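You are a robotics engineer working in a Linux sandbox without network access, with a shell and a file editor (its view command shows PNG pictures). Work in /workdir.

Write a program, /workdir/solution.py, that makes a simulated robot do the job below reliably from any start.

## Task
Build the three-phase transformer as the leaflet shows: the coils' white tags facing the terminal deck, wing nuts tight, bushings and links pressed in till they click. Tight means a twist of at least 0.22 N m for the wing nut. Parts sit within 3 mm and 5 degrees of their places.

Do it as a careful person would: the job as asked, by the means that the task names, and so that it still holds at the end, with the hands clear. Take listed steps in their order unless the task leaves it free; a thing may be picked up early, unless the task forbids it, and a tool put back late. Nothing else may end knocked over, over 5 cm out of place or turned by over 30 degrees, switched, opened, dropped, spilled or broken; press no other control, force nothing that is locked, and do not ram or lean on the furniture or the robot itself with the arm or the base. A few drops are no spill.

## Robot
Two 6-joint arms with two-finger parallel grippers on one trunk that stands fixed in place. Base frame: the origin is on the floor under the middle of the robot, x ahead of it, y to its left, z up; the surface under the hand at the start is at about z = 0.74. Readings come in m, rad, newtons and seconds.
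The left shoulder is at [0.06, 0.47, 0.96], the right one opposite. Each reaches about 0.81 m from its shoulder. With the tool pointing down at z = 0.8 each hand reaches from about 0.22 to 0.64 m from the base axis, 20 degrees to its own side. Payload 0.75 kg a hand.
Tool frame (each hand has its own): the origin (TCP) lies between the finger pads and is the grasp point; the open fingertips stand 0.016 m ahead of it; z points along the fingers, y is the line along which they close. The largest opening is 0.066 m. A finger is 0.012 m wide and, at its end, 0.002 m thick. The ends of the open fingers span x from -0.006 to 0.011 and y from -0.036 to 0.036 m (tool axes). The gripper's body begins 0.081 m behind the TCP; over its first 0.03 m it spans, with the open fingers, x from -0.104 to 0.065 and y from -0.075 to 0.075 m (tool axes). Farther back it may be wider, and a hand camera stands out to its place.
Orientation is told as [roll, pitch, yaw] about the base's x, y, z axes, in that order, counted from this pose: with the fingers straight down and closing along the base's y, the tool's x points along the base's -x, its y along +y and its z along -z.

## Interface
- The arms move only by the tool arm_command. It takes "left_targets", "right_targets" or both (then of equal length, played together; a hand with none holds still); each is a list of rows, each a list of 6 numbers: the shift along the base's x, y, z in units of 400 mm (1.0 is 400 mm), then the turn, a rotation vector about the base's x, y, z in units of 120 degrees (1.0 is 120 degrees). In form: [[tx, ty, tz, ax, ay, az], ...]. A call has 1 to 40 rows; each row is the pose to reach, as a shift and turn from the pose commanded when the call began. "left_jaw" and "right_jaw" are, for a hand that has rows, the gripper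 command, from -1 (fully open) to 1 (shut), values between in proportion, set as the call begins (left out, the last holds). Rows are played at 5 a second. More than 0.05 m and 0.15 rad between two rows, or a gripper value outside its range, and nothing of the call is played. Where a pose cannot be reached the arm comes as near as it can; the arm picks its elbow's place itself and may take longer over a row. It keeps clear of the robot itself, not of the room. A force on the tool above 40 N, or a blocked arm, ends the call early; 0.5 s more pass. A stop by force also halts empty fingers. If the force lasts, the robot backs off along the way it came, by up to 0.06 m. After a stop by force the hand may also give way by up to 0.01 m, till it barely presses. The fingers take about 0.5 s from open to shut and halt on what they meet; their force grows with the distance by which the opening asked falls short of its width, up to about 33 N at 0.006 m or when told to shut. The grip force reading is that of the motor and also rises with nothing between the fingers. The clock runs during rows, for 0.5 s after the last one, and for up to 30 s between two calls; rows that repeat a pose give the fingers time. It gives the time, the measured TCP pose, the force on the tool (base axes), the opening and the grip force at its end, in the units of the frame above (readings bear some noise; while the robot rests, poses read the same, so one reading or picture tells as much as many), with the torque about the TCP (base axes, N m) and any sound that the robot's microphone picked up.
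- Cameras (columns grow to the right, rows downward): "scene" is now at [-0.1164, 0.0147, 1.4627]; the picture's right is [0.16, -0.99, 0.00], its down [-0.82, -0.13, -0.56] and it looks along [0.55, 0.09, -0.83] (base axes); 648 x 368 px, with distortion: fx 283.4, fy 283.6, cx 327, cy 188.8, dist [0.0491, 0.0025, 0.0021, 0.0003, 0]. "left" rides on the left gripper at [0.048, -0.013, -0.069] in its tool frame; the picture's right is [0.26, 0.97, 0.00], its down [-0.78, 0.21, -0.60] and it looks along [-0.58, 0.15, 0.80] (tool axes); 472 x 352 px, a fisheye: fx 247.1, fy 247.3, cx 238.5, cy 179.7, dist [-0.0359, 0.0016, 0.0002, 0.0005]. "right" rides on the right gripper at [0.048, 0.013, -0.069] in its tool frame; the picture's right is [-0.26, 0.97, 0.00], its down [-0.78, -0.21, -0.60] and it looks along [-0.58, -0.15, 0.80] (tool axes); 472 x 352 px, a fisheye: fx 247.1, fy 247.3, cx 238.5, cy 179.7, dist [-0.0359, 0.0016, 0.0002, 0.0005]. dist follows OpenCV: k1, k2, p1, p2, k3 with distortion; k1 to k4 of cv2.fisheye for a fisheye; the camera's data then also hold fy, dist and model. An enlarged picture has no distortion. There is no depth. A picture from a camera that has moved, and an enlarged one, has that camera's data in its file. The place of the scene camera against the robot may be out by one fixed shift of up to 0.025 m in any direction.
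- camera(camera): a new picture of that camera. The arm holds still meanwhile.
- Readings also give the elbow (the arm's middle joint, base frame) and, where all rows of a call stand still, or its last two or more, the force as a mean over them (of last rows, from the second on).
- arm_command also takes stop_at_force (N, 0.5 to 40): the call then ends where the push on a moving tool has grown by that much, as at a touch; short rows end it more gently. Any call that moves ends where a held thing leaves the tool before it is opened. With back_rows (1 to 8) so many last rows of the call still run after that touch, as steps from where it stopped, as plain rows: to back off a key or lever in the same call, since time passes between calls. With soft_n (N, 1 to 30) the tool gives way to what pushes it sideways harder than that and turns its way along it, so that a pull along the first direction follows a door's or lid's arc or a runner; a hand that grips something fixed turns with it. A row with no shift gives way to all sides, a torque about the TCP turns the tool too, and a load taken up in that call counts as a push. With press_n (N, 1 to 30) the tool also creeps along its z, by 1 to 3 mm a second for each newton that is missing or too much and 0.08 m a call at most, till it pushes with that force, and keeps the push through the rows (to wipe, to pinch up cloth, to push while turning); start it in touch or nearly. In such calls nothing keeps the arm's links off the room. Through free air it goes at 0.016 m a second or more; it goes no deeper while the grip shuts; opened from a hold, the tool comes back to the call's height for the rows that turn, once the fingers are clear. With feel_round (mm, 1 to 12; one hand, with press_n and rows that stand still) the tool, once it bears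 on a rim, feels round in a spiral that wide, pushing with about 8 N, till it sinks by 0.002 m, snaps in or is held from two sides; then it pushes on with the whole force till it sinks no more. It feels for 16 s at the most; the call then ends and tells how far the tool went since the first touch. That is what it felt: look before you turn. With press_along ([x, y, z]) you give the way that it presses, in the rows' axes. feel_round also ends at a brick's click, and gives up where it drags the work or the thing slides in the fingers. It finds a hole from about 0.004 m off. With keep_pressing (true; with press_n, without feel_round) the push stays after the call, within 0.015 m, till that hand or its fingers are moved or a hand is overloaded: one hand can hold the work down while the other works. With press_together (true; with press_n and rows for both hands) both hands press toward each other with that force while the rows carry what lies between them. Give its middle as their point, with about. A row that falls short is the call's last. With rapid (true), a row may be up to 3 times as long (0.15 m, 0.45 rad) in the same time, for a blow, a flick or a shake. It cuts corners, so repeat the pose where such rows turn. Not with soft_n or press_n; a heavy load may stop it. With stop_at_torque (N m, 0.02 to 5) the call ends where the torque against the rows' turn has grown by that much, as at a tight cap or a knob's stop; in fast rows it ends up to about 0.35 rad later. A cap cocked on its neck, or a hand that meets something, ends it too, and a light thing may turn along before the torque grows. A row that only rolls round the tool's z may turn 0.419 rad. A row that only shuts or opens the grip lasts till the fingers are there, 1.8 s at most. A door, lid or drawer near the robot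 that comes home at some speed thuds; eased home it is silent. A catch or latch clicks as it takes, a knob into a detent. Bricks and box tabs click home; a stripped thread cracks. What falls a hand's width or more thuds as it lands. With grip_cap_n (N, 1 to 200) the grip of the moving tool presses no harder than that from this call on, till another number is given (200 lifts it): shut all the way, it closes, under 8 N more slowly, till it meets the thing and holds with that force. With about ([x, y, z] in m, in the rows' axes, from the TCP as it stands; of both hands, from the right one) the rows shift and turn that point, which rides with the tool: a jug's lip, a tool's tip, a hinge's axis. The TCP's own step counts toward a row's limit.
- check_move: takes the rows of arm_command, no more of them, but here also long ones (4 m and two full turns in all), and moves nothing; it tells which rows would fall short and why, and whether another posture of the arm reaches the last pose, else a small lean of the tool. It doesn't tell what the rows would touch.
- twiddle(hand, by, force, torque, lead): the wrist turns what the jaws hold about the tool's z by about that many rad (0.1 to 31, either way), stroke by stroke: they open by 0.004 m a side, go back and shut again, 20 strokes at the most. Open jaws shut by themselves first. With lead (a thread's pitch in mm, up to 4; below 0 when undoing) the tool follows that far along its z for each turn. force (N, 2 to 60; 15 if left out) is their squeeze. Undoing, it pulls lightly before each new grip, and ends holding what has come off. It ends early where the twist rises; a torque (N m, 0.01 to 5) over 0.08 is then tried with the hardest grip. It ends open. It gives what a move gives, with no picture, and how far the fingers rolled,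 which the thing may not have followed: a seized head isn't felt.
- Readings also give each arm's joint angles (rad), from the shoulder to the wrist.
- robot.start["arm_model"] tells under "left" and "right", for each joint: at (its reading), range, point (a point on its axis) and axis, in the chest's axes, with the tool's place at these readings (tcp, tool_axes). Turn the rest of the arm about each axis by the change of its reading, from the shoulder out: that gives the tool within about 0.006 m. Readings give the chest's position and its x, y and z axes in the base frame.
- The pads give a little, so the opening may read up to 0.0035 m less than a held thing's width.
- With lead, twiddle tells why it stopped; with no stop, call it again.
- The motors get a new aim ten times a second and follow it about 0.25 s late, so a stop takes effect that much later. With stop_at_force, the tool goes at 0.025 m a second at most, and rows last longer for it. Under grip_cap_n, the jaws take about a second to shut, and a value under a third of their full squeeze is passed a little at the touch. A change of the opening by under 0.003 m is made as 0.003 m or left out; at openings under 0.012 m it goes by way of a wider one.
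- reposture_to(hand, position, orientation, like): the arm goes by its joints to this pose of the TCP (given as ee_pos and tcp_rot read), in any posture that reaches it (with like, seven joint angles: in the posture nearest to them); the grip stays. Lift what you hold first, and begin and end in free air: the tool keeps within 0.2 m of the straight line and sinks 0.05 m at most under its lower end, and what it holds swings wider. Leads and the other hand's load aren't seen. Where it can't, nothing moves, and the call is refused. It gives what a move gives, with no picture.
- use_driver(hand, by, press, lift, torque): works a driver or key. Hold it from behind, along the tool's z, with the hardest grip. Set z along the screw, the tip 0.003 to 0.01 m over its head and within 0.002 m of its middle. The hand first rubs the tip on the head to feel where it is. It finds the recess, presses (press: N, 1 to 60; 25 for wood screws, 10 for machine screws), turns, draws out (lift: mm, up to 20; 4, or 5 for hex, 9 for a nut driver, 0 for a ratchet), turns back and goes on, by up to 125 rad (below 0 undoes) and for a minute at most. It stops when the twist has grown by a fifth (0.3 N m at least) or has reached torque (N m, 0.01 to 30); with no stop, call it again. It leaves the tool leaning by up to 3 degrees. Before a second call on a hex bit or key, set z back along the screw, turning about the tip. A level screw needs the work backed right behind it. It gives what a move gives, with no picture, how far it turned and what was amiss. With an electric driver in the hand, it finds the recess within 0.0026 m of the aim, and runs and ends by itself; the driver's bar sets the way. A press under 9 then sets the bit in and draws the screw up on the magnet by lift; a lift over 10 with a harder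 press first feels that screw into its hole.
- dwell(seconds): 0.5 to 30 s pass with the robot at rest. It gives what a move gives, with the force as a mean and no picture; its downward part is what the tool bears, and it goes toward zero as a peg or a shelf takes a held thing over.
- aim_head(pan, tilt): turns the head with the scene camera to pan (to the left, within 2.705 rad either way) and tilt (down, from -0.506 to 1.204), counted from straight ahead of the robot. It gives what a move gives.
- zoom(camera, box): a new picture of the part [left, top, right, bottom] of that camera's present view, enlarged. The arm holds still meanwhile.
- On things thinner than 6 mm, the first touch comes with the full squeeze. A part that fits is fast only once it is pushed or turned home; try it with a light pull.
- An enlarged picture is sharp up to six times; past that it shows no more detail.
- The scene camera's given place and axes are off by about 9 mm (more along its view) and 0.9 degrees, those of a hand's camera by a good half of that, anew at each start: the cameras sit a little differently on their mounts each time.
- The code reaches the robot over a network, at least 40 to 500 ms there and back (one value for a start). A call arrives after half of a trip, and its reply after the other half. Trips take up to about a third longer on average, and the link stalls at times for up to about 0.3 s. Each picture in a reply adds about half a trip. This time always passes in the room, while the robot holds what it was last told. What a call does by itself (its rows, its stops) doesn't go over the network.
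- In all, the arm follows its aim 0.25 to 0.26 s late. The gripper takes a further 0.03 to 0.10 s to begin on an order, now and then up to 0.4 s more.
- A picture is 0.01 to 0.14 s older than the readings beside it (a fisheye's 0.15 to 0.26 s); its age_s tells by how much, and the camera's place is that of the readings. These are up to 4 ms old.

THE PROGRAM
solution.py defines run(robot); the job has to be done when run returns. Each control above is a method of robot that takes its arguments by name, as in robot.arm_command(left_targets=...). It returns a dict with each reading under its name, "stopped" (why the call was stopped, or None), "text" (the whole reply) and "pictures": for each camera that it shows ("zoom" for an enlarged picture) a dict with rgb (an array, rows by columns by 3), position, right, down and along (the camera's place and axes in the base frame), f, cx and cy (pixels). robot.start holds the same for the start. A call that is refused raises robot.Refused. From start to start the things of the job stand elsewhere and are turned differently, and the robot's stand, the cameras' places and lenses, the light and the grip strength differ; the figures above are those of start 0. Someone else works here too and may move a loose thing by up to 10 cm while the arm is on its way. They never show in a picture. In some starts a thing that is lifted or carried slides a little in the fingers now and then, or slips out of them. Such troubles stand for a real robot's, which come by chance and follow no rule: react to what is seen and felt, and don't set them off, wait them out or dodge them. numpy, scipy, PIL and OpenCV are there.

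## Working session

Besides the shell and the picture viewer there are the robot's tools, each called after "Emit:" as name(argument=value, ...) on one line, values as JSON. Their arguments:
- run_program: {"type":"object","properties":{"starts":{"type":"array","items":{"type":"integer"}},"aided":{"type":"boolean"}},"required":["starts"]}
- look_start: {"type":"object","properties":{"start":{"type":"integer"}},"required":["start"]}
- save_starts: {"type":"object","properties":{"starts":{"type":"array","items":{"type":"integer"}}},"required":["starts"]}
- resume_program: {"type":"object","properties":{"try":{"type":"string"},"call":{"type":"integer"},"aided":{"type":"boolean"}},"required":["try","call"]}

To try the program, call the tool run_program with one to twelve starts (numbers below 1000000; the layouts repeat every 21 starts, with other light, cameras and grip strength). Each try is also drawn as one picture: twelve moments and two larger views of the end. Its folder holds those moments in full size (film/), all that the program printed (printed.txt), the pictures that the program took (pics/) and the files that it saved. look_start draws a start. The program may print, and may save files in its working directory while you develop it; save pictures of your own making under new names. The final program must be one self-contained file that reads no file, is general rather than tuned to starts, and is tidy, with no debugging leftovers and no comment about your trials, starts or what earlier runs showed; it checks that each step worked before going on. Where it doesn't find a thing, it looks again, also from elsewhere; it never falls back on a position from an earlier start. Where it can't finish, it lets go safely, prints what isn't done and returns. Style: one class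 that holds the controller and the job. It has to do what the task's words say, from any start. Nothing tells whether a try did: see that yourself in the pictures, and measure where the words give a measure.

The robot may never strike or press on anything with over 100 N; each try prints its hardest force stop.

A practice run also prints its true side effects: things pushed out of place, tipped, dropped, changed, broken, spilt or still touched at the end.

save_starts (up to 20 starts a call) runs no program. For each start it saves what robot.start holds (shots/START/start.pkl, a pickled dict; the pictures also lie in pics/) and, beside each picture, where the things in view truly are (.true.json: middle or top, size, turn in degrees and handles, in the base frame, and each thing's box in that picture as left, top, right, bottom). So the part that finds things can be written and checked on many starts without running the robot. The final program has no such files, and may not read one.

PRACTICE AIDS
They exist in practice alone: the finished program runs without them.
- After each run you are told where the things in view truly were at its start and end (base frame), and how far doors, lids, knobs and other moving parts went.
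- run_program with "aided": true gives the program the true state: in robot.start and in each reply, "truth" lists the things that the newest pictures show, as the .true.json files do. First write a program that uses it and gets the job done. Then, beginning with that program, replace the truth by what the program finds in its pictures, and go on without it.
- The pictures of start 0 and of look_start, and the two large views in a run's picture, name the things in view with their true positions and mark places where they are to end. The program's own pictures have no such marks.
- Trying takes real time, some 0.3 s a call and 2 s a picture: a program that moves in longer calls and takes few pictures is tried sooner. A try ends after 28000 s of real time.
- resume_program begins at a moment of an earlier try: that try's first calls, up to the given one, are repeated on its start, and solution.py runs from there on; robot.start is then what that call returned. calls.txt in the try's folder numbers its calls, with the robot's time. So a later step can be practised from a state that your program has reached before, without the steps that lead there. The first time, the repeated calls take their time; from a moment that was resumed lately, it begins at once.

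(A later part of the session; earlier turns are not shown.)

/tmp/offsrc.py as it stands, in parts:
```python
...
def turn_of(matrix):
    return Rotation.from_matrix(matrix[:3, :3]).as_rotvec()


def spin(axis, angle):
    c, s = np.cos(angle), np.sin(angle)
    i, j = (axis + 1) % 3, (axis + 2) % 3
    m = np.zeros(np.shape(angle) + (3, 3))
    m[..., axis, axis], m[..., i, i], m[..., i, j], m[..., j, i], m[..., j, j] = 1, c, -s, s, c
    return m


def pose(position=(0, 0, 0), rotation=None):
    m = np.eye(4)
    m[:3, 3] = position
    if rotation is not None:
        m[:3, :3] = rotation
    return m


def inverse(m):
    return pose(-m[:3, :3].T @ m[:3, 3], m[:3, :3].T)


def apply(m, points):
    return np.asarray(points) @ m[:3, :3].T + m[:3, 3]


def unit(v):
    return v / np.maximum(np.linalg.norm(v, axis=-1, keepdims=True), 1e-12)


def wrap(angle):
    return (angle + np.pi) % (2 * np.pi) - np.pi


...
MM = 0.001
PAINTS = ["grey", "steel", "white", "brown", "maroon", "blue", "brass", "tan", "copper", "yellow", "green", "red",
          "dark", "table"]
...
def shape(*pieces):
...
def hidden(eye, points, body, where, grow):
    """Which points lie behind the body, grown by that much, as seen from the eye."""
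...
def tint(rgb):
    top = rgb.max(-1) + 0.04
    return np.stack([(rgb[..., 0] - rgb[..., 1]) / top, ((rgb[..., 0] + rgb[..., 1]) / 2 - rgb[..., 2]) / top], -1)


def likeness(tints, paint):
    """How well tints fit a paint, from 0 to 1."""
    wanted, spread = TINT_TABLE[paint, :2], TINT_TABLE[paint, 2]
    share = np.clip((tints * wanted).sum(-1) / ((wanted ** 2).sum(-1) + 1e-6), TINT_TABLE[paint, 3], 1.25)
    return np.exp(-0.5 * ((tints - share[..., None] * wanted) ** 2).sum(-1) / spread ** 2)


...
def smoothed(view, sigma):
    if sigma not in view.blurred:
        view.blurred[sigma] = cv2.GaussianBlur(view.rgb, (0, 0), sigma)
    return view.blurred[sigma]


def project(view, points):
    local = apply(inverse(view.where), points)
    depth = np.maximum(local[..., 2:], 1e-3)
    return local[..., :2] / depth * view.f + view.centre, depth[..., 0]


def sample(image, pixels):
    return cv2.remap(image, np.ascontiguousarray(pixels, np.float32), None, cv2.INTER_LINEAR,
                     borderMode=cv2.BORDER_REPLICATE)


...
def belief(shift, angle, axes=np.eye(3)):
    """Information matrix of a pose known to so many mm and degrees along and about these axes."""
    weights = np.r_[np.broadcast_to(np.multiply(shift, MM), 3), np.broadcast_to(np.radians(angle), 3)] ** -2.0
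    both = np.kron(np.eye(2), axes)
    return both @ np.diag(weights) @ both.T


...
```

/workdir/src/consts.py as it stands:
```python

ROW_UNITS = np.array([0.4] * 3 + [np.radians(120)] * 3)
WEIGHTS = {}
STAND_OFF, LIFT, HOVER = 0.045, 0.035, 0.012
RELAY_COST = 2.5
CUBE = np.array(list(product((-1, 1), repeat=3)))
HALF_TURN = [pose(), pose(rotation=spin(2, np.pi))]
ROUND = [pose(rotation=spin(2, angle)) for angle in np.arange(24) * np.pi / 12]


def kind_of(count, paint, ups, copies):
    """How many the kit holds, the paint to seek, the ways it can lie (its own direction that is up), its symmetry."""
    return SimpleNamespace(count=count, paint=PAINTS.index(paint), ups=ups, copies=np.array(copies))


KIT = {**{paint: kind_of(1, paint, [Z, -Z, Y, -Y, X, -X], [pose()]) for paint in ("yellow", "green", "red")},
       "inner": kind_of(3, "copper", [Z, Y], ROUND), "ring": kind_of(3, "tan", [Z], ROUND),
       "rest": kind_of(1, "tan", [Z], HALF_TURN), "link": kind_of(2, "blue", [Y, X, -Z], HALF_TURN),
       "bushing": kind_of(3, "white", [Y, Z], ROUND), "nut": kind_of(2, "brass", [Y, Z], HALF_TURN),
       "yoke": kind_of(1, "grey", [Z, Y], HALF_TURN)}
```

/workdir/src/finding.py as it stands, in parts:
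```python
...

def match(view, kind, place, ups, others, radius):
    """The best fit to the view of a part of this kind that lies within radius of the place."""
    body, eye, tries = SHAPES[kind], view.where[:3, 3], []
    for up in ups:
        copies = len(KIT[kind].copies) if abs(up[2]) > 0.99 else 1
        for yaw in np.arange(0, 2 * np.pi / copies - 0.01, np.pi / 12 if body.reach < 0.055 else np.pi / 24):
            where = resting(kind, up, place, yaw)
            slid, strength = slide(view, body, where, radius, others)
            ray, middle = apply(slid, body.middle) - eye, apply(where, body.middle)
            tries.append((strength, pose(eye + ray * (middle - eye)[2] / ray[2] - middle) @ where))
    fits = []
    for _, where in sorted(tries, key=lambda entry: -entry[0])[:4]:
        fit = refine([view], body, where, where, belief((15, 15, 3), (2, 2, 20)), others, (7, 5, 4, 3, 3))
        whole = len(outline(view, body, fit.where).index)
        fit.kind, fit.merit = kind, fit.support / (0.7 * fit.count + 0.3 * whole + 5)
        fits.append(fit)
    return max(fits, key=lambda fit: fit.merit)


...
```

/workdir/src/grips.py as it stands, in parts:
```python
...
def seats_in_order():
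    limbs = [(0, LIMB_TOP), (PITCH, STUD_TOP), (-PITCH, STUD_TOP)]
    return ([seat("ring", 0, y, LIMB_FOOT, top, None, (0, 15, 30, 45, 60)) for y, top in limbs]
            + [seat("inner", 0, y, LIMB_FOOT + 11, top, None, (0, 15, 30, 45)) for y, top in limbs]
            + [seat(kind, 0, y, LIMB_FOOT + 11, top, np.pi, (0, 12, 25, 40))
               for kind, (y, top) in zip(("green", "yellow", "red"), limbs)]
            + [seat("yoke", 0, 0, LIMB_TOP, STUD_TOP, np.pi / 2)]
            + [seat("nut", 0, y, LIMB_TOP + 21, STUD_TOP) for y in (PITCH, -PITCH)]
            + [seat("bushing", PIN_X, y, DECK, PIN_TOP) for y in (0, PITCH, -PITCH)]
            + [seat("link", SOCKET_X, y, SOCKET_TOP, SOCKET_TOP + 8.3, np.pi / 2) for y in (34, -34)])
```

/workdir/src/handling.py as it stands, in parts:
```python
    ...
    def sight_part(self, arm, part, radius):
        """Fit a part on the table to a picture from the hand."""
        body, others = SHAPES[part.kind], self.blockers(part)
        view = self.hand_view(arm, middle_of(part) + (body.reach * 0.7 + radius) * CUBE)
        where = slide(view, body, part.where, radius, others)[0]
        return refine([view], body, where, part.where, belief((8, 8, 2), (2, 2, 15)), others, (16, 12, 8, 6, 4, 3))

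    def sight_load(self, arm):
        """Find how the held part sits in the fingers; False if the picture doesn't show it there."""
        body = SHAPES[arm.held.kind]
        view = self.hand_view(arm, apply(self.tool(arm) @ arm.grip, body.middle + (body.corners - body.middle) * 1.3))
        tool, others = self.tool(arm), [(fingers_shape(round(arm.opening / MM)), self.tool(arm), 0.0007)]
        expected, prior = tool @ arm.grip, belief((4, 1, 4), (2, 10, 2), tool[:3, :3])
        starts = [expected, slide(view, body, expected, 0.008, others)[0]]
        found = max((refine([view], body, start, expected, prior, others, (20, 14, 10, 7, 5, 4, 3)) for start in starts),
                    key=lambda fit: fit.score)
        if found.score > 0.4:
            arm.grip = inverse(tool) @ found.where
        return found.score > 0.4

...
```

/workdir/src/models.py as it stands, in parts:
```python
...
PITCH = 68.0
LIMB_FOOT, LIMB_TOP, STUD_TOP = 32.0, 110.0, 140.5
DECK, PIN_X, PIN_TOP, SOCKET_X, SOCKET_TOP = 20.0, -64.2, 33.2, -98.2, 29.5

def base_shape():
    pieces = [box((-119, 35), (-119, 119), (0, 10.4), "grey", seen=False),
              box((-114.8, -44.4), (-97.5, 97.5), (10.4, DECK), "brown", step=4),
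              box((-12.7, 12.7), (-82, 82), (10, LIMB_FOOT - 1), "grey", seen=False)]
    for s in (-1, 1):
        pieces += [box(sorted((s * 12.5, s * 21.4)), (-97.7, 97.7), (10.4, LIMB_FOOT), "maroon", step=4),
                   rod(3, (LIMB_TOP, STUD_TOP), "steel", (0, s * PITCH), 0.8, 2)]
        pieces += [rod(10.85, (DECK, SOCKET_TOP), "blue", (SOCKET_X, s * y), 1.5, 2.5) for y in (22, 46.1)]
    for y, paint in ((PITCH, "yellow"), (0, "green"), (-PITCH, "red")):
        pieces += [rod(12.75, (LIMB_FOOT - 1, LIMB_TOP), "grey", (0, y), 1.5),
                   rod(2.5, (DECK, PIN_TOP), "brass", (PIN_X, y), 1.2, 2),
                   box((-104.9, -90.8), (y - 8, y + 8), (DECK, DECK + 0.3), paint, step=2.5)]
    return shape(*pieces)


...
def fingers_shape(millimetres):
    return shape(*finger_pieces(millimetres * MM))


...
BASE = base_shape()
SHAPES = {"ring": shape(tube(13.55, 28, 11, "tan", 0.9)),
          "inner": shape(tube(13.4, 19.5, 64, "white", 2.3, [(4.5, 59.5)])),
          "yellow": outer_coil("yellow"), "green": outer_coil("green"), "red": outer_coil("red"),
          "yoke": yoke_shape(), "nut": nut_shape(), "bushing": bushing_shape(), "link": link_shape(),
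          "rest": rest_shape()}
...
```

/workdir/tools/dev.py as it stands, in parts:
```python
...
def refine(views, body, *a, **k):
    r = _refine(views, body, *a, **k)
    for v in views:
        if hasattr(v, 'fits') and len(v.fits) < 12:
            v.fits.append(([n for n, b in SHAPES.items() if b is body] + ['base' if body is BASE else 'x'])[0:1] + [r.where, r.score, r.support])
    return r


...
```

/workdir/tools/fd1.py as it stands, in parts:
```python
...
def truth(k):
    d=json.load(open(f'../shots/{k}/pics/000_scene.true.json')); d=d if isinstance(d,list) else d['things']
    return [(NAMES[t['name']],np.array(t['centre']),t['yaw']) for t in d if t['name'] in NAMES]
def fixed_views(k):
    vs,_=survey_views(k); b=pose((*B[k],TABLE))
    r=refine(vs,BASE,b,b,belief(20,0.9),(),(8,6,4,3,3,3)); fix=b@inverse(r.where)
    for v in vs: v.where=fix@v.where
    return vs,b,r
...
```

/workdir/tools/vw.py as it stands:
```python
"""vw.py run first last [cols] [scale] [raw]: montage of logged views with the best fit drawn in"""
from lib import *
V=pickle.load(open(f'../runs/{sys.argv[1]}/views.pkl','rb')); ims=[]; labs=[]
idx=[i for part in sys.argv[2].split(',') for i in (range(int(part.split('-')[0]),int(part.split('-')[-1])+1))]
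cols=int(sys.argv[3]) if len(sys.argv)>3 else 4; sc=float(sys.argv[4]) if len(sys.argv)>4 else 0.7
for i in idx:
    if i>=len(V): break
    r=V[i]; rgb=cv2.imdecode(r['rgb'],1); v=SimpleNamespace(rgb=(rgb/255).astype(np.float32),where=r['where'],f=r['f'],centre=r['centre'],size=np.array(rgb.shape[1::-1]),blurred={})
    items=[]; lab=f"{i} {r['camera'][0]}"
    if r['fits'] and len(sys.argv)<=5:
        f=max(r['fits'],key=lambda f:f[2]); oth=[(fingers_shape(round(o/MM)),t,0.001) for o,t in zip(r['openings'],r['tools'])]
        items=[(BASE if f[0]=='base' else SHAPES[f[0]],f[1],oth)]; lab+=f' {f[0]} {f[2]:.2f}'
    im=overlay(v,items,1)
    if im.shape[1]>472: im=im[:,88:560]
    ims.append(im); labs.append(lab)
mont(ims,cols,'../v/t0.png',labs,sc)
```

```bash
cd /workdir && grep -v "glide True" runs/011_start5/say.txt | cut -c1-150 | tail -60; echo ....; tail -32 runs/011_start5/say.txt | cut -c1-150
```

```text
[36 v8 335s]    load True [0.88, 0.88] [ 0. -0.  0.] [ 0.1 -0.1  0.2]
[37 v9 335s]    seat 0.73/367 [-1.  -1.7 -1.2] [ 0.2  0.2 -0. ]
[42 v9 343s]      push (2, 4, 6) moved [ 0.   0.2 -1.6] [-1. -4.  2.] F [7. 5. 3.]
[44 v10 345s]    load True [0.87, 0.87] [-0.  0. -0.] [ 0.1 -0.1  0.1]
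[45 v11 345s]    seat 0.76/380 [-0.9 -1.5 -1.7] [ 0.2  0.1 -0. ]
[52 v11 359s] slipped on True
[53 v12 359s] checkpoint ring
[53 v12 359s] MOVE inner right direct 2.8 [0.42 0.01 0.77] h11t45 h16t45 [ 0.57 -0.03  0.78] plan 0s
[56 v13 368s]    part inner 0.90/102 [-0.1  0.4 -0.6] [-0.2  1.   5.1]
[58 v14 370s]    part inner 0.86/96 [-0.   0.1 -0.1] [ 0.1 -0.  -0.4]
[62 v15 376s]    load True [0.72, 0.71] [ 0.1 -0.4 -1. ] [ 0.3  0.2 -0.3]
[65 v16 382s]    load True [0.46, 0.71] [3.4 0.2 2.7] [-0.4  1.2  0.4]
[66 v17 382s]    seat 0.79/267 [-1.2 -0.2 -1.1] [-0.1  0.5  0. ]
[71 v17 393s] slipped on True
[72 v18 393s] checkpoint inner
[72 v18 393s] MOVE inner left direct 2.6 [0.57 0.16 0.77] h-57t35 h-44t35 [0.57 0.04 0.78] plan 0s
[77 v19 411s]    part inner 0.87/152 [-1.4 -0.6 -1.2] [ 0.5  1.  -4.6]
[79 v20 413s]    part inner 0.82/155 [-0.4  0.2 -0.1] [ 0.3 -0.1  8.1]
[83 v21 419s]    load True [0.75, 0.75] [-0.7 -0.2 -1.2] [ 0.4 -0.5 -0.2]
[86 v22 425s]    load True [0.72, 0.72] [-0.   0.   0.1] [0.1 0.1 0.1]
[87 v23 425s]    seat 0.73/284 [ 0.   1.1 -1.5] [0.4 0.1 0. ]
[92 v23 437s] slipped on True
[93 v24 437s] checkpoint inner
[93 v24 437s] MOVE inner left relay 5.2 [0.69 0.36 0.77] h-26t35 h180t35 [0.32 0.14 0.74] plan 0s
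[96 v25 442s]    part inner 0.87/152 [-1.2  1.3 -3.7] [ 0.2  0.6 -0.7]
[98 v26 445s]    part inner 0.78/155 [-0.3 -0.8  0.5] [0.1 0.1 1.5]
[102 v27 451s]    load True [0.8, 0.8] [ 1.  -0.1 -1.1] [ 0.7  0.  -0.4]
[107 v27 466s] set down True
[107 v27 466s] MOVE inner right direct 2.6 [0.32 0.14 0.77] h59t35 h46t35 [ 0.57 -0.09  0.78] plan 0s
[112 v28 486s]    part inner 0.89/153 [-1.4 -0.7 -5.6] [-0.5  0.7  2.4]
[114 v29 488s]    part inner 0.87/156 [-0.2 -0.1  0.3] [-0.1  0.1  4.9]
[118 v30 493s]    load True [0.82, 0.82] [-0.2 -0.  -0.3] [-0.2  0.1  0.2]
[121 v31 501s]    load True [0.76, 0.76] [ 0.  -0.  -0.1] [ 0.1 -0.1 -0. ]
[122 v32 501s]    seat 0.74/257 [-1.  -0.6 -1. ] [-0.2  0.1 -0.2]
[125 v32 507s]      push (2, 4, 6) moved [-3.2 -2.9 -9.9] [-20.  18.   2.] F [2. 1. 0.]
[128 v32 514s] slipped on True
[129 v33 514s] checkpoint inner
[129 v33 514s] MOVE green left direct 4.1 [0.46 0.17 0.77] h-123t55 h-74t55 [ 0.57 -0.03  0.8 ] plan 1s
[133 v34 529s]    part green 0.73/232 [-2.6  0.8 -1.6] [ 0.9 -1.6 -1.7]
[135 v35 532s]    part green 0.64/231 [-0.4 -0.2  0.3] [-0.1 -0.1  0.3]
[139 v36 538s]    load True [0.56, 0.56] [-0.4 -0.2 -0.9] [ 0.3 -0.   0.6]
[142 v37 545s]    load True [0.59, 0.59] [ 0.2 -0.2  0.7] [-1.2  0.5 -1.6]
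[143 v38 545s]    seat 0.73/96 [-1.   0.7 -1.9] [ 0.   0.2 -0.2]
[148 v38 556s] slipped on True
[149 v39 556s] checkpoint green
[149 v39 556s] MOVE yellow left relay 5.4 [0.71 0.26 0.77] h4t44 h105t45 [0.4  0.4  0.74] plan 1s
[152 v40 564s]    part yellow 0.69/201 [-1.3  2.5 -2.5] [ 0.4  1.1 18.2]
[152 v40 564s] pick failed
[163 v48 575s] MOVE yellow left relay 5.4 [0.71 0.26 0.76] h7t43F h90t45F [0.4  0.3  0.74] plan 0s
[166 v49 588s]    part yellow 0.52/196 [-1.3 -0.8 -2.1] [-0.2 -1.   0.5]
[168 v50 590s]    part yellow 0.52/171 [-0.9  0.2 -0.6] [-0.4 -1.2 -0.4]
[172 v51 596s]    load True [0.44, 0.43] [-1.4 -0.6 -3.6] [ 0.5 -6.5  2.4]
[177 v51 609s] set down True
[177 v51 609s] MOVE yellow left direct 2.6 [0.4  0.3  0.77] h-135t35 h-44t35 [0.57 0.04 0.78] plan 0s
[180 v52 616s]    part yellow 0.55/234 [ 1.   3.2 -3. ] [ 0.2 -0.6 -0.4]
[182 v53 619s]    part yellow 0.46/232 [-0.3 -0.4 -0.1] [ 0.1 -0.2  1. ]
[186 v54 624s]    load True [0.41, 0.41] [-0.6 -0.2  1.1] [-0.2  0.9  0.4]
[189 v55 633s]    load False [0.37, 0.37] [ 0. -0. -0.] [0. 0. 0.]
[189 v55 633s] slipped on False
[189 v55 633s] real 345
....
[144 v38 547s]      glide True err [-0.8  0.  -1.6] [6. 5. 2.] F [-7.  5. -3.] w 56.8
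[145 v38 549s]      glide True err [-0.8 -0.2 -1.3] [ 2.  5. -2.] F [-1.  0. -1.] w 56.8
[146 v38 552s]      glide True err [-0.2 -0.1  1.7] [-6. -2.  1.] F [ 1. -0. -1.] w 56.8
[148 v38 556s]      glide True err [ 2.  -1.1  6.4] [-19.  -5.   3.] F [ 6. -4. -4.] w 66.0
[148 v38 556s] slipped on True
[149 v39 556s] checkpoint green
[149 v39 556s] MOVE yellow left relay 5.4 [0.71 0.26 0.77] h4t44 h105t45 [0.4  0.4  0.74] plan 1s
[152 v40 564s]    part yellow 0.69/201 [-1.3  2.5 -2.5] [ 0.4  1.1 18.2]
[152 v40 564s] pick failed
[154 v40 568s]      glide True err [ 0.   2.7 -1.3] [3. 1. 8.] F [ 5. -2. -2.] w 66.0
[163 v48 575s] MOVE yellow left relay 5.4 [0.71 0.26 0.76] h7t43F h90t45F [0.4  0.3  0.74] plan 0s
[166 v49 588s]    part yellow 0.52/196 [-1.3 -0.8 -2.1] [-0.2 -1.   0.5]
[167 v49 590s]      glide True err [-0.9  0.4 -1.3] [-3.  0. 10.] F [-4.  3.  2.] w 66.0
[168 v50 590s]    part yellow 0.52/171 [-0.9  0.2 -0.6] [-0.4 -1.2 -0.4]
[169 v50 592s]      glide True err [0.4 0.7 1. ] [-2. -4.  1.] F [-4.  4.  2.] w 66.0
[171 v50 596s]      glide True err [ -2.    1.6 -11.3] [ 5. 18.  3.] F [ 7. -3. -6.] w 56.6
[172 v51 596s]    load True [0.44, 0.43] [-1.4 -0.6 -3.6] [ 0.5 -6.5  2.4]
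[174 v51 604s]      glide True err [-0.4  0.2  1. ] [ 1.  1. -7.] F [ 0. -0. -1.] w 56.6
[175 v51 606s]      glide True err [-0.6 -0.3  0.3] [3. 1. 0.] F [-3.  2. -1.] w 56.6
[177 v51 609s]      glide True err [0.8 0.3 1.9] [ 2. -7.  5.] F [-2.  3.  1.] w 66.0
[177 v51 609s] set down True
[177 v51 609s] MOVE yellow left direct 2.6 [0.4  0.3  0.77] h-135t35 h-44t35 [0.57 0.04 0.78] plan 0s
[180 v52 616s]    part yellow 0.55/234 [ 1.   3.2 -3. ] [ 0.2 -0.6 -0.4]
[181 v52 619s]      glide True err [-0.3  1.1  0.7] [-3.  3.  3.] F [1. 0. 1.] w 66.0
[182 v53 619s]    part yellow 0.46/232 [-0.3 -0.4 -0.1] [ 0.1 -0.2  1. ]
[183 v53 621s]      glide True err [-0.  -0.3 -0.2] [ 5.  2. -5.] F [1. 1. 2.] w 66.0
[185 v53 624s]      glide True err [-1.6  1.4 -4.3] [7. 6. 2.] F [ 1. -1. -6.] w 56.8
[186 v54 624s]    load True [0.41, 0.41] [-0.6 -0.2  1.1] [-0.2  0.9  0.4]
[188 v54 633s]      glide True err [-1.2  1.8 -4.5] [ 9.  5. -4.] F [ 0. -0. -1.] w 56.8
[189 v55 633s]    load False [0.37, 0.37] [ 0. -0. -0.] [0. 0. 0.]
[189 v55 633s] slipped on False
[189 v55 633s] real 345
```

```bash
cd /workdir/tools; python vw.py 011_start5 15,16,34-37,39,40,49-55 5 0.6
```

```text
(no output)
```

View /workdir/v/t0.png

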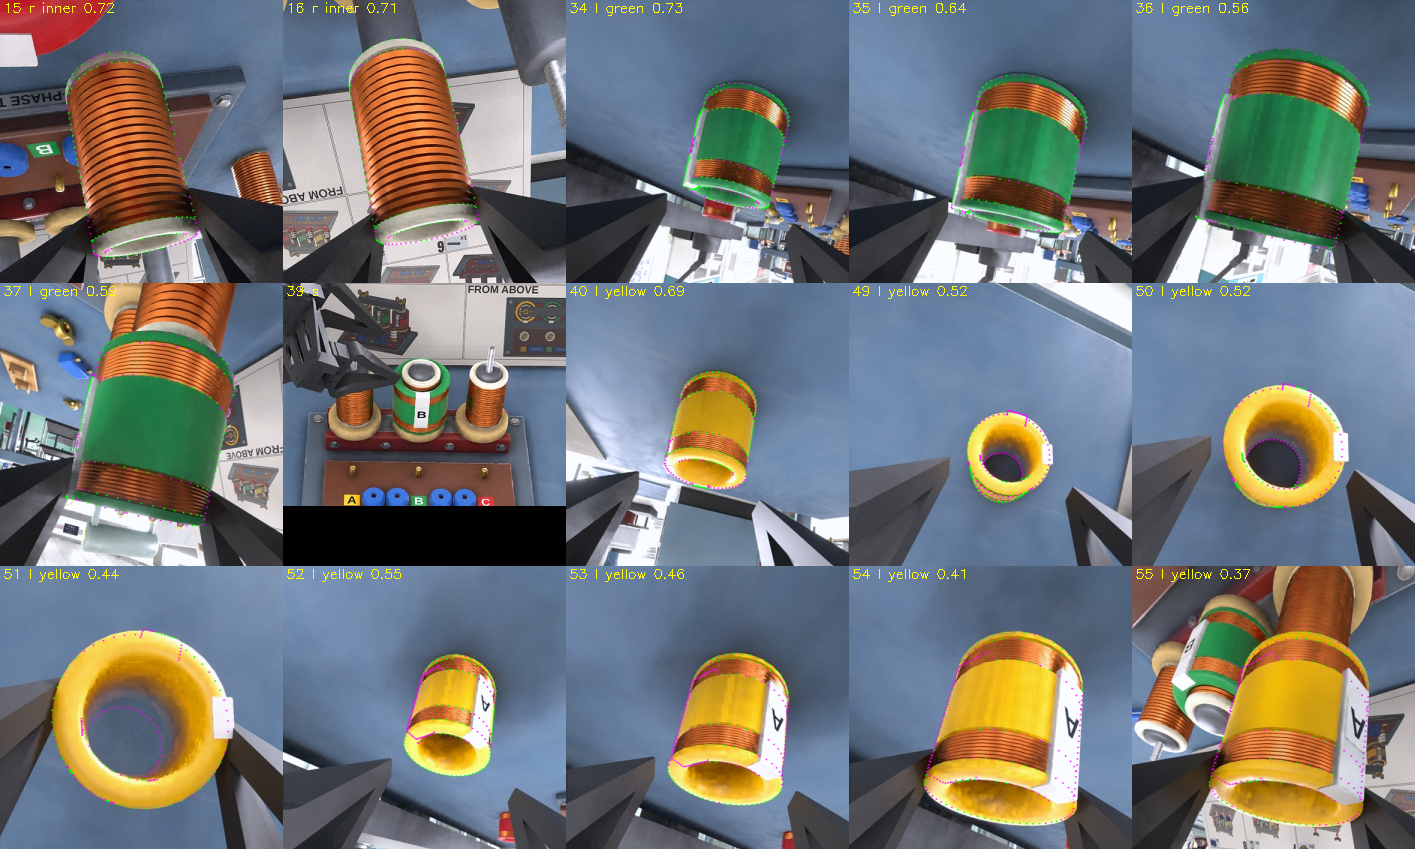

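```bash
cd /workdir
python - <<'E'
p='/workdir/src/models.py'; t=open(p).read()
t=t.replace("32.0, 110.0, 140.5","34.0, 112.0, 142.5").replace("20.0, -64.2, 33.2, -98.2, 29.5","22.0, -64.2, 35.2, -98.2, 31.5")
t=t.replace("(0, 10.4), \"grey\"","(0, 12.4), \"grey\"").replace("(10.4, DECK)","(12.4, DECK)").replace("(10.4, LIMB_FOOT)","(12.4, LIMB_FOOT)").replace("(10, LIMB_FOOT - 1)","(12, LIMB_FOOT - 1)")
open(p,'w').write(t)
p='/workdir/src/consts.py'; t=open(p).read()
t=t.replace("kind_of(1, paint, [Z, -Z, Y, -Y, X, -X], [pose()]) for paint in (\"yellow\", \"green\", \"red\")}","kind_of(1, paint, [Z, Y, -Z], [pose()]) for paint in COILS}")
t=t.replace("HALF_TURN = [","COILS = (\"green\", \"yellow\", \"red\")\nTURNED = COILS + (\"ring\", \"inner\", \"bushing\")\nHALF_TURN = [")
open(p,'w').write(t)
p='/workdir/src/grips.py'; t=open(p).read()
t=t.replace('zip(("green", "yellow", "red"), limbs)','zip(COILS, limbs)')
open(p,'w').write(t)
p='/workdir/src/finding.py'; t=open(p).read()
t=t.replace('''def match(view''','''def tag_turn(view, body, where, others):
    """The turn about a coil's axis that brings its tag to where the view shows white, and how clearly it does."""
    angles = np.arange(180) * np.pi / 90
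    profile = np.array([(r, 0, 56.3) for r in (24, 25.5, 27)] + [(29.4, 0, z) for z in (50, 45, 40, 18, 14)]) * MM
    points = apply(where, np.einsum("aij,pj->api", spin(2, angles), profile)).reshape(-1, 3)
    pixels = project(view, points)[0]
    seen = ((pixels > 1) & (pixels < view.size - 2)).all(1)
    for blocker, place, grow in [(body, where, -0.0012)] + list(others):
        seen &= ~hidden(view.where[:3, 3], points, blocker, place, grow)
    colours = sample(smoothed(view, 0.7), pixels.reshape(180, -1, 2))
    white, seen = colours.min(-1) / (colours.max(-1) + 0.05), seen.reshape(180, -1) * 1.0

    def around(values, half):
        return sum(np.roll(values, shift, 0) for shift in range(-half, half + 1))

    on, count = around(white * seen, 7), around(seen, 7)
    beside, rest = around(white * seen, 16) - on, around(seen, 16) - count
    gain = ((on - count * beside / np.maximum(rest, 1)) * (rest > 3)).sum(1) / np.sqrt(15 * count.sum(1) + 200)
    return wrap(angles[np.argmax(gain)]), gain.max()


def fit_part(view, kind, start, expected, prior, others, reaches):
    """Fit a part to a view; a turned part is not let spin, except that a coil follows its tag."""
    body, axis = SHAPES[kind], np.r_[0, 0, 0, expected[:3, 2]]
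    firm = prior + np.outer(axis, axis) * 1e5 * (kind in TURNED)
    fit = refine([view], body, start, expected, firm, others, reaches)
    if kind in COILS:
        angle, fit.tag = tag_turn(view, body, fit.where, others)
        if fit.tag > 0.1:
            spun, tag = pose(rotation=spin(2, angle)), fit.tag
            fit = refine([view], body, fit.where @ spun, expected @ spun, prior + np.outer(axis, axis) * 1e3, others,
                         reaches[-4:])
            fit.tag = tag
    fit.kind = kind
    return fit


def match(view''')
t=t.replace("copies = len(KIT[kind].copies) if abs(up[2]) > 0.99 else 1","copies = 1 if abs(up[2]) < 0.99 else 24 if kind in TURNED else 2")
t=t.replace("fit = refine([view], body, where, where, belief((15, 15, 3), (2, 2, 20)), others, (7, 5, 4, 3, 3))","fit = fit_part(view, kind, where, where, belief((15, 15, 3), (2, 2, 20)), others, (7, 5, 4, 3, 3))")
t=t.replace("fit.kind, fit.merit = kind, fit.support","fit.merit = fit.support")
open(p,'w').write(t)
p='/workdir/src/handling.py'; t=open(p).read()
t=t.replace("return refine([view], body, where, part.where, belief((8, 8, 2), (2, 2, 15)), others, (16, 12, 8, 6, 4, 3))","return fit_part(view, part.kind, where, part.where, belief((8, 8, 2), (2, 2, 15)), others, (16, 12, 8, 6, 4, 3))")
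t=t.replace('''found = max((refine([view], body, start, expected, prior, others, (20, 14, 10, 7, 5, 4, 3)) for start in starts),
                    key=lambda fit: fit.score)''','''found = max((fit_part(view, arm.held.kind, start, expected, prior, others, (20, 14, 10, 7, 5, 4, 3))
                     for start in starts), key=lambda fit: fit.score)''')
open(p,'w').write(t)
E
cd tools && cat > tg1.py <<'E'
from lib import *
V=pickle.load(open('../runs/011_start5/views.pkl','rb'))
for i in (34,35,36,37,40,49,50,51,52,53,54,55):
    r=V[i]; rgb=cv2.imdecode(r['rgb'],1); v=SimpleNamespace(rgb=(rgb/255).astype(np.float32),where=r['where'],f=r['f'],centre=r['centre'],size=np.array(rgb.shape[1::-1]),blurred={})
    f=max(r['fits'],key=lambda f:f[2]); oth=[(fingers_shape(round(o/MM)),t,0.001) for o,t in zip(r['openings'],r['tools'])]
    a,g=tag_turn(v,SHAPES[f[0]],f[1],oth); n=fit_part(v,f[0],f[1],f[1],belief(3,5),oth,(10,7,5,4,3))
    print(i,f[0],f'{f[2]:.2f} tag {np.degrees(a):.0f} {g:.2f} -> {n.score:.2f} {np.degrees(turn_of(inverse(f[1])@n.where))}')
E
python tg1.py | cut -c1-150
cat > fd5.py <<'E'
from fd1 import *
for k in range(10):
    vs,b,r=fixed_views(k); out=[]
    for kind,c,yaw in truth(k):
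        if kind not in COILS: continue
        v=max(vs,key=lambda v:np.minimum(project(v,c)[0],v.size-project(v,c)[0]).min())
        f=match(v,kind,c,[Z],[(BASE,b,0.001)],0.03); y=np.degrees(np.arctan2(f.where[1,0],f.where[0,0])); out.append(f'{kind} {f.merit:.2f} tag {f.tag:.2f} err {(y-yaw+90+180)%360-180:.0f}')
    print(k,f'{r.score:.2f}',' | '.join(out))
E
python fd5.py | cut -c1-150
```

```text
34 green 0.73 tag -4 1.05 -> 0.71 [ 0.086 -0.033 -2.191]
35 green 0.64 tag -4 0.92 -> 0.61 [ 0.057 -0.055 -2.081]
36 green 0.56 tag -4 0.88 -> 0.55 [-0.06  -0.005 -2.803]
37 green 0.59 tag -6 0.63 -> 0.52 [-0.402  0.21  -3.874]
40 yellow 0.69 tag 108 0.73 -> 0.52 [  0.627   0.48  108.023]
49 yellow 0.52 tag -78 0.83 -> 0.66 [  0.329  -0.014 -78.681]
50 yellow 0.52 tag -76 0.80 -> 0.63 [  0.413   0.934 -77.735]
51 yellow 0.44 tag -78 0.94 -> 0.49 [ -0.661  -0.483 -77.186]
52 yellow 0.55 tag -76 1.19 -> 0.83 [  0.144   0.095 -74.475]
53 yellow 0.46 tag -76 1.18 -> 0.72 [  0.57    0.429 -76.435]
54 yellow 0.41 tag -78 0.98 -> 0.71 [  1.119   0.163 -76.906]
55 yellow 0.37 tag -78 1.10 -> 0.71 [  1.009   0.041 -77.875]
0 0.86 yellow 0.80 tag 0.81 err 2 | green 0.75 tag 1.09 err -1 | red 0.61 tag 0.50 err -2
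1 0.83 yellow 0.71 tag 0.85 err 4 | green 0.70 tag 0.53 err 11 | red 0.80 tag 1.02 err 3
2 0.84 yellow 0.81 tag 1.10 err 2 | green 0.69 tag 0.60 err 1 | red 0.63 tag 0.68 err -10
3 0.83 yellow 0.87 tag 1.77 err -0 | green 0.72 tag 1.12 err 3 | red 0.79 tag 1.48 err 1
4 0.87 yellow 0.85 tag 0.91 err 3 | green 0.66 tag 0.45 err 16 | red 0.80 tag 0.74 err -1
5 0.82 yellow 0.76 tag 0.83 err -1 | green 0.77 tag 0.89 err 2 | red 0.77 tag 0.71 err -0
6 0.86 yellow 0.86 tag 1.07 err -2 | green 0.80 tag 0.80 err 2 | red 0.78 tag 0.80 err -0
7 0.88 yellow 0.85 tag 1.26 err -0 | green 0.74 tag 0.73 err -2 | red 0.77 tag 0.68 err 0
8 0.86 yellow 0.59 tag 0.50 err 164 | green 0.67 tag 0.42 err 20 | red 0.79 tag 1.27 err 1
9 0.84 yellow 0.88 tag 1.66 err 0 | green 0.63 tag 0.38 err -2 | red 0.75 tag 1.11 err 2
```

```bash
cd /workdir && python - <<'E'
p='/workdir/src/finding.py'; t=open(p).read()
t=t.replace('''    points = apply(where, np.einsum("aij,pj->api", spin(2, angles), profile)).reshape(-1, 3)
    pixels = project(view, points)[0]
    seen = ((pixels > 1) & (pixels < view.size - 2)).all(1)
''','''    points, normals = (np.einsum("aij,pj->api", where[:3, :3] @ spin(2, angles), rows).reshape(-1, 3)
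                       for rows in (profile, np.array([Z] * 3 + [X] * 5)))
    points += where[:3, 3]
    pixels, facing = project(view, points)[0], (unit(view.where[:3, 3] - points) * normals).sum(1)
    seen = ((pixels > 1) & (pixels < view.size - 2)).all(1) & (facing > 0.15)
''')
t=t.replace("white, seen = colours.min(-1) / (colours.max(-1) + 0.05), seen.reshape(180, -1) * 1.0","white, seen = likeness(tint(colours), PAINTS.index(\"white\")), seen.reshape(180, -1) * 1.0")
t=t.replace('''        if fit.tag > 0.1:
            spun, tag = pose(rotation=spin(2, angle)), fit.tag
            fit = refine([view], body, fit.where @ spun, expected @ spun, prior + np.outer(axis, axis) * 1e3, others,
                         reaches[-4:])
            fit.tag = tag
''','''        if fit.tag > 0.3:
            spun = pose(rotation=spin(2, angle))
            other = refine([view], body, fit.where @ spun, expected @ spun, prior + np.outer(axis, axis) * 1e3, others,
                           reaches[-4:])
            other.tag = fit.tag
            fit = other if other.score > fit.score - 0.04 else fit
''')
open(p,'w').write(t)
E
cd tools; python tg1.py | cut -c1-150;python fd5.py | cut -c1-150
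```

```text
34 green 0.73 tag -4 1.70 -> 0.71 [ 0.086 -0.033 -2.191]
35 green 0.64 tag -6 1.04 -> 0.64 [ 0.019  0.005 -0.003]
36 green 0.56 tag -4 1.10 -> 0.55 [-0.06  -0.005 -2.803]
37 green 0.59 tag -4 0.89 -> 0.56 [-0.19   0.113 -1.793]
40 yellow 0.69 tag -78 0.43 -> 0.68 [ -0.034  -0.084 -77.374]
49 yellow 0.52 tag -78 1.37 -> 0.66 [  0.329  -0.014 -78.681]
50 yellow 0.52 tag -76 0.97 -> 0.63 [  0.413   0.934 -77.735]
51 yellow 0.44 tag -78 1.38 -> 0.49 [ -0.661  -0.483 -77.186]
52 yellow 0.55 tag -76 2.33 -> 0.83 [  0.144   0.095 -74.475]
53 yellow 0.46 tag -76 2.06 -> 0.72 [  0.57    0.429 -76.435]
54 yellow 0.41 tag -78 2.09 -> 0.71 [  1.119   0.163 -76.906]
55 yellow 0.37 tag -78 1.99 -> 0.71 [  1.009   0.041 -77.875]
0 0.86 yellow 0.80 tag 0.85 err 2 | green 0.75 tag 1.80 err -1 | red 0.61 tag 0.51 err -0
1 0.83 yellow 0.73 tag 1.40 err 1 | green 0.74 tag 1.35 err 1 | red 0.81 tag 1.98 err 1
2 0.84 yellow 0.82 tag 1.94 err 1 | green 0.69 tag 1.00 err 1 | red 0.66 tag 1.27 err -2
3 0.83 yellow 0.87 tag 2.11 err -0 | green 0.72 tag 2.19 err 3 | red 0.79 tag 2.15 err 1
4 0.87 yellow 0.86 tag 2.08 err 2 | green 0.69 tag 1.28 err 1 | red 0.80 tag 1.33 err -1
5 0.82 yellow 0.75 tag 1.30 err -0 | green 0.77 tag 2.16 err 2 | red 0.77 tag 1.42 err -0
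6 0.86 yellow 0.86 tag 2.04 err -1 | green 0.80 tag 1.49 err 2 | red 0.78 tag 1.34 err -0
7 0.88 yellow 0.85 tag 2.18 err -0 | green 0.74 tag 1.46 err -2 | red 0.77 tag 1.24 err 0
8 0.86 yellow 0.73 tag 1.38 err -2 | green 0.71 tag 1.36 err 0 | red 0.78 tag 2.10 err 1
9 0.84 yellow 0.88 tag 2.11 err 0 | green 0.64 tag 1.35 err -1 | red 0.76 tag 1.88 err 1
```

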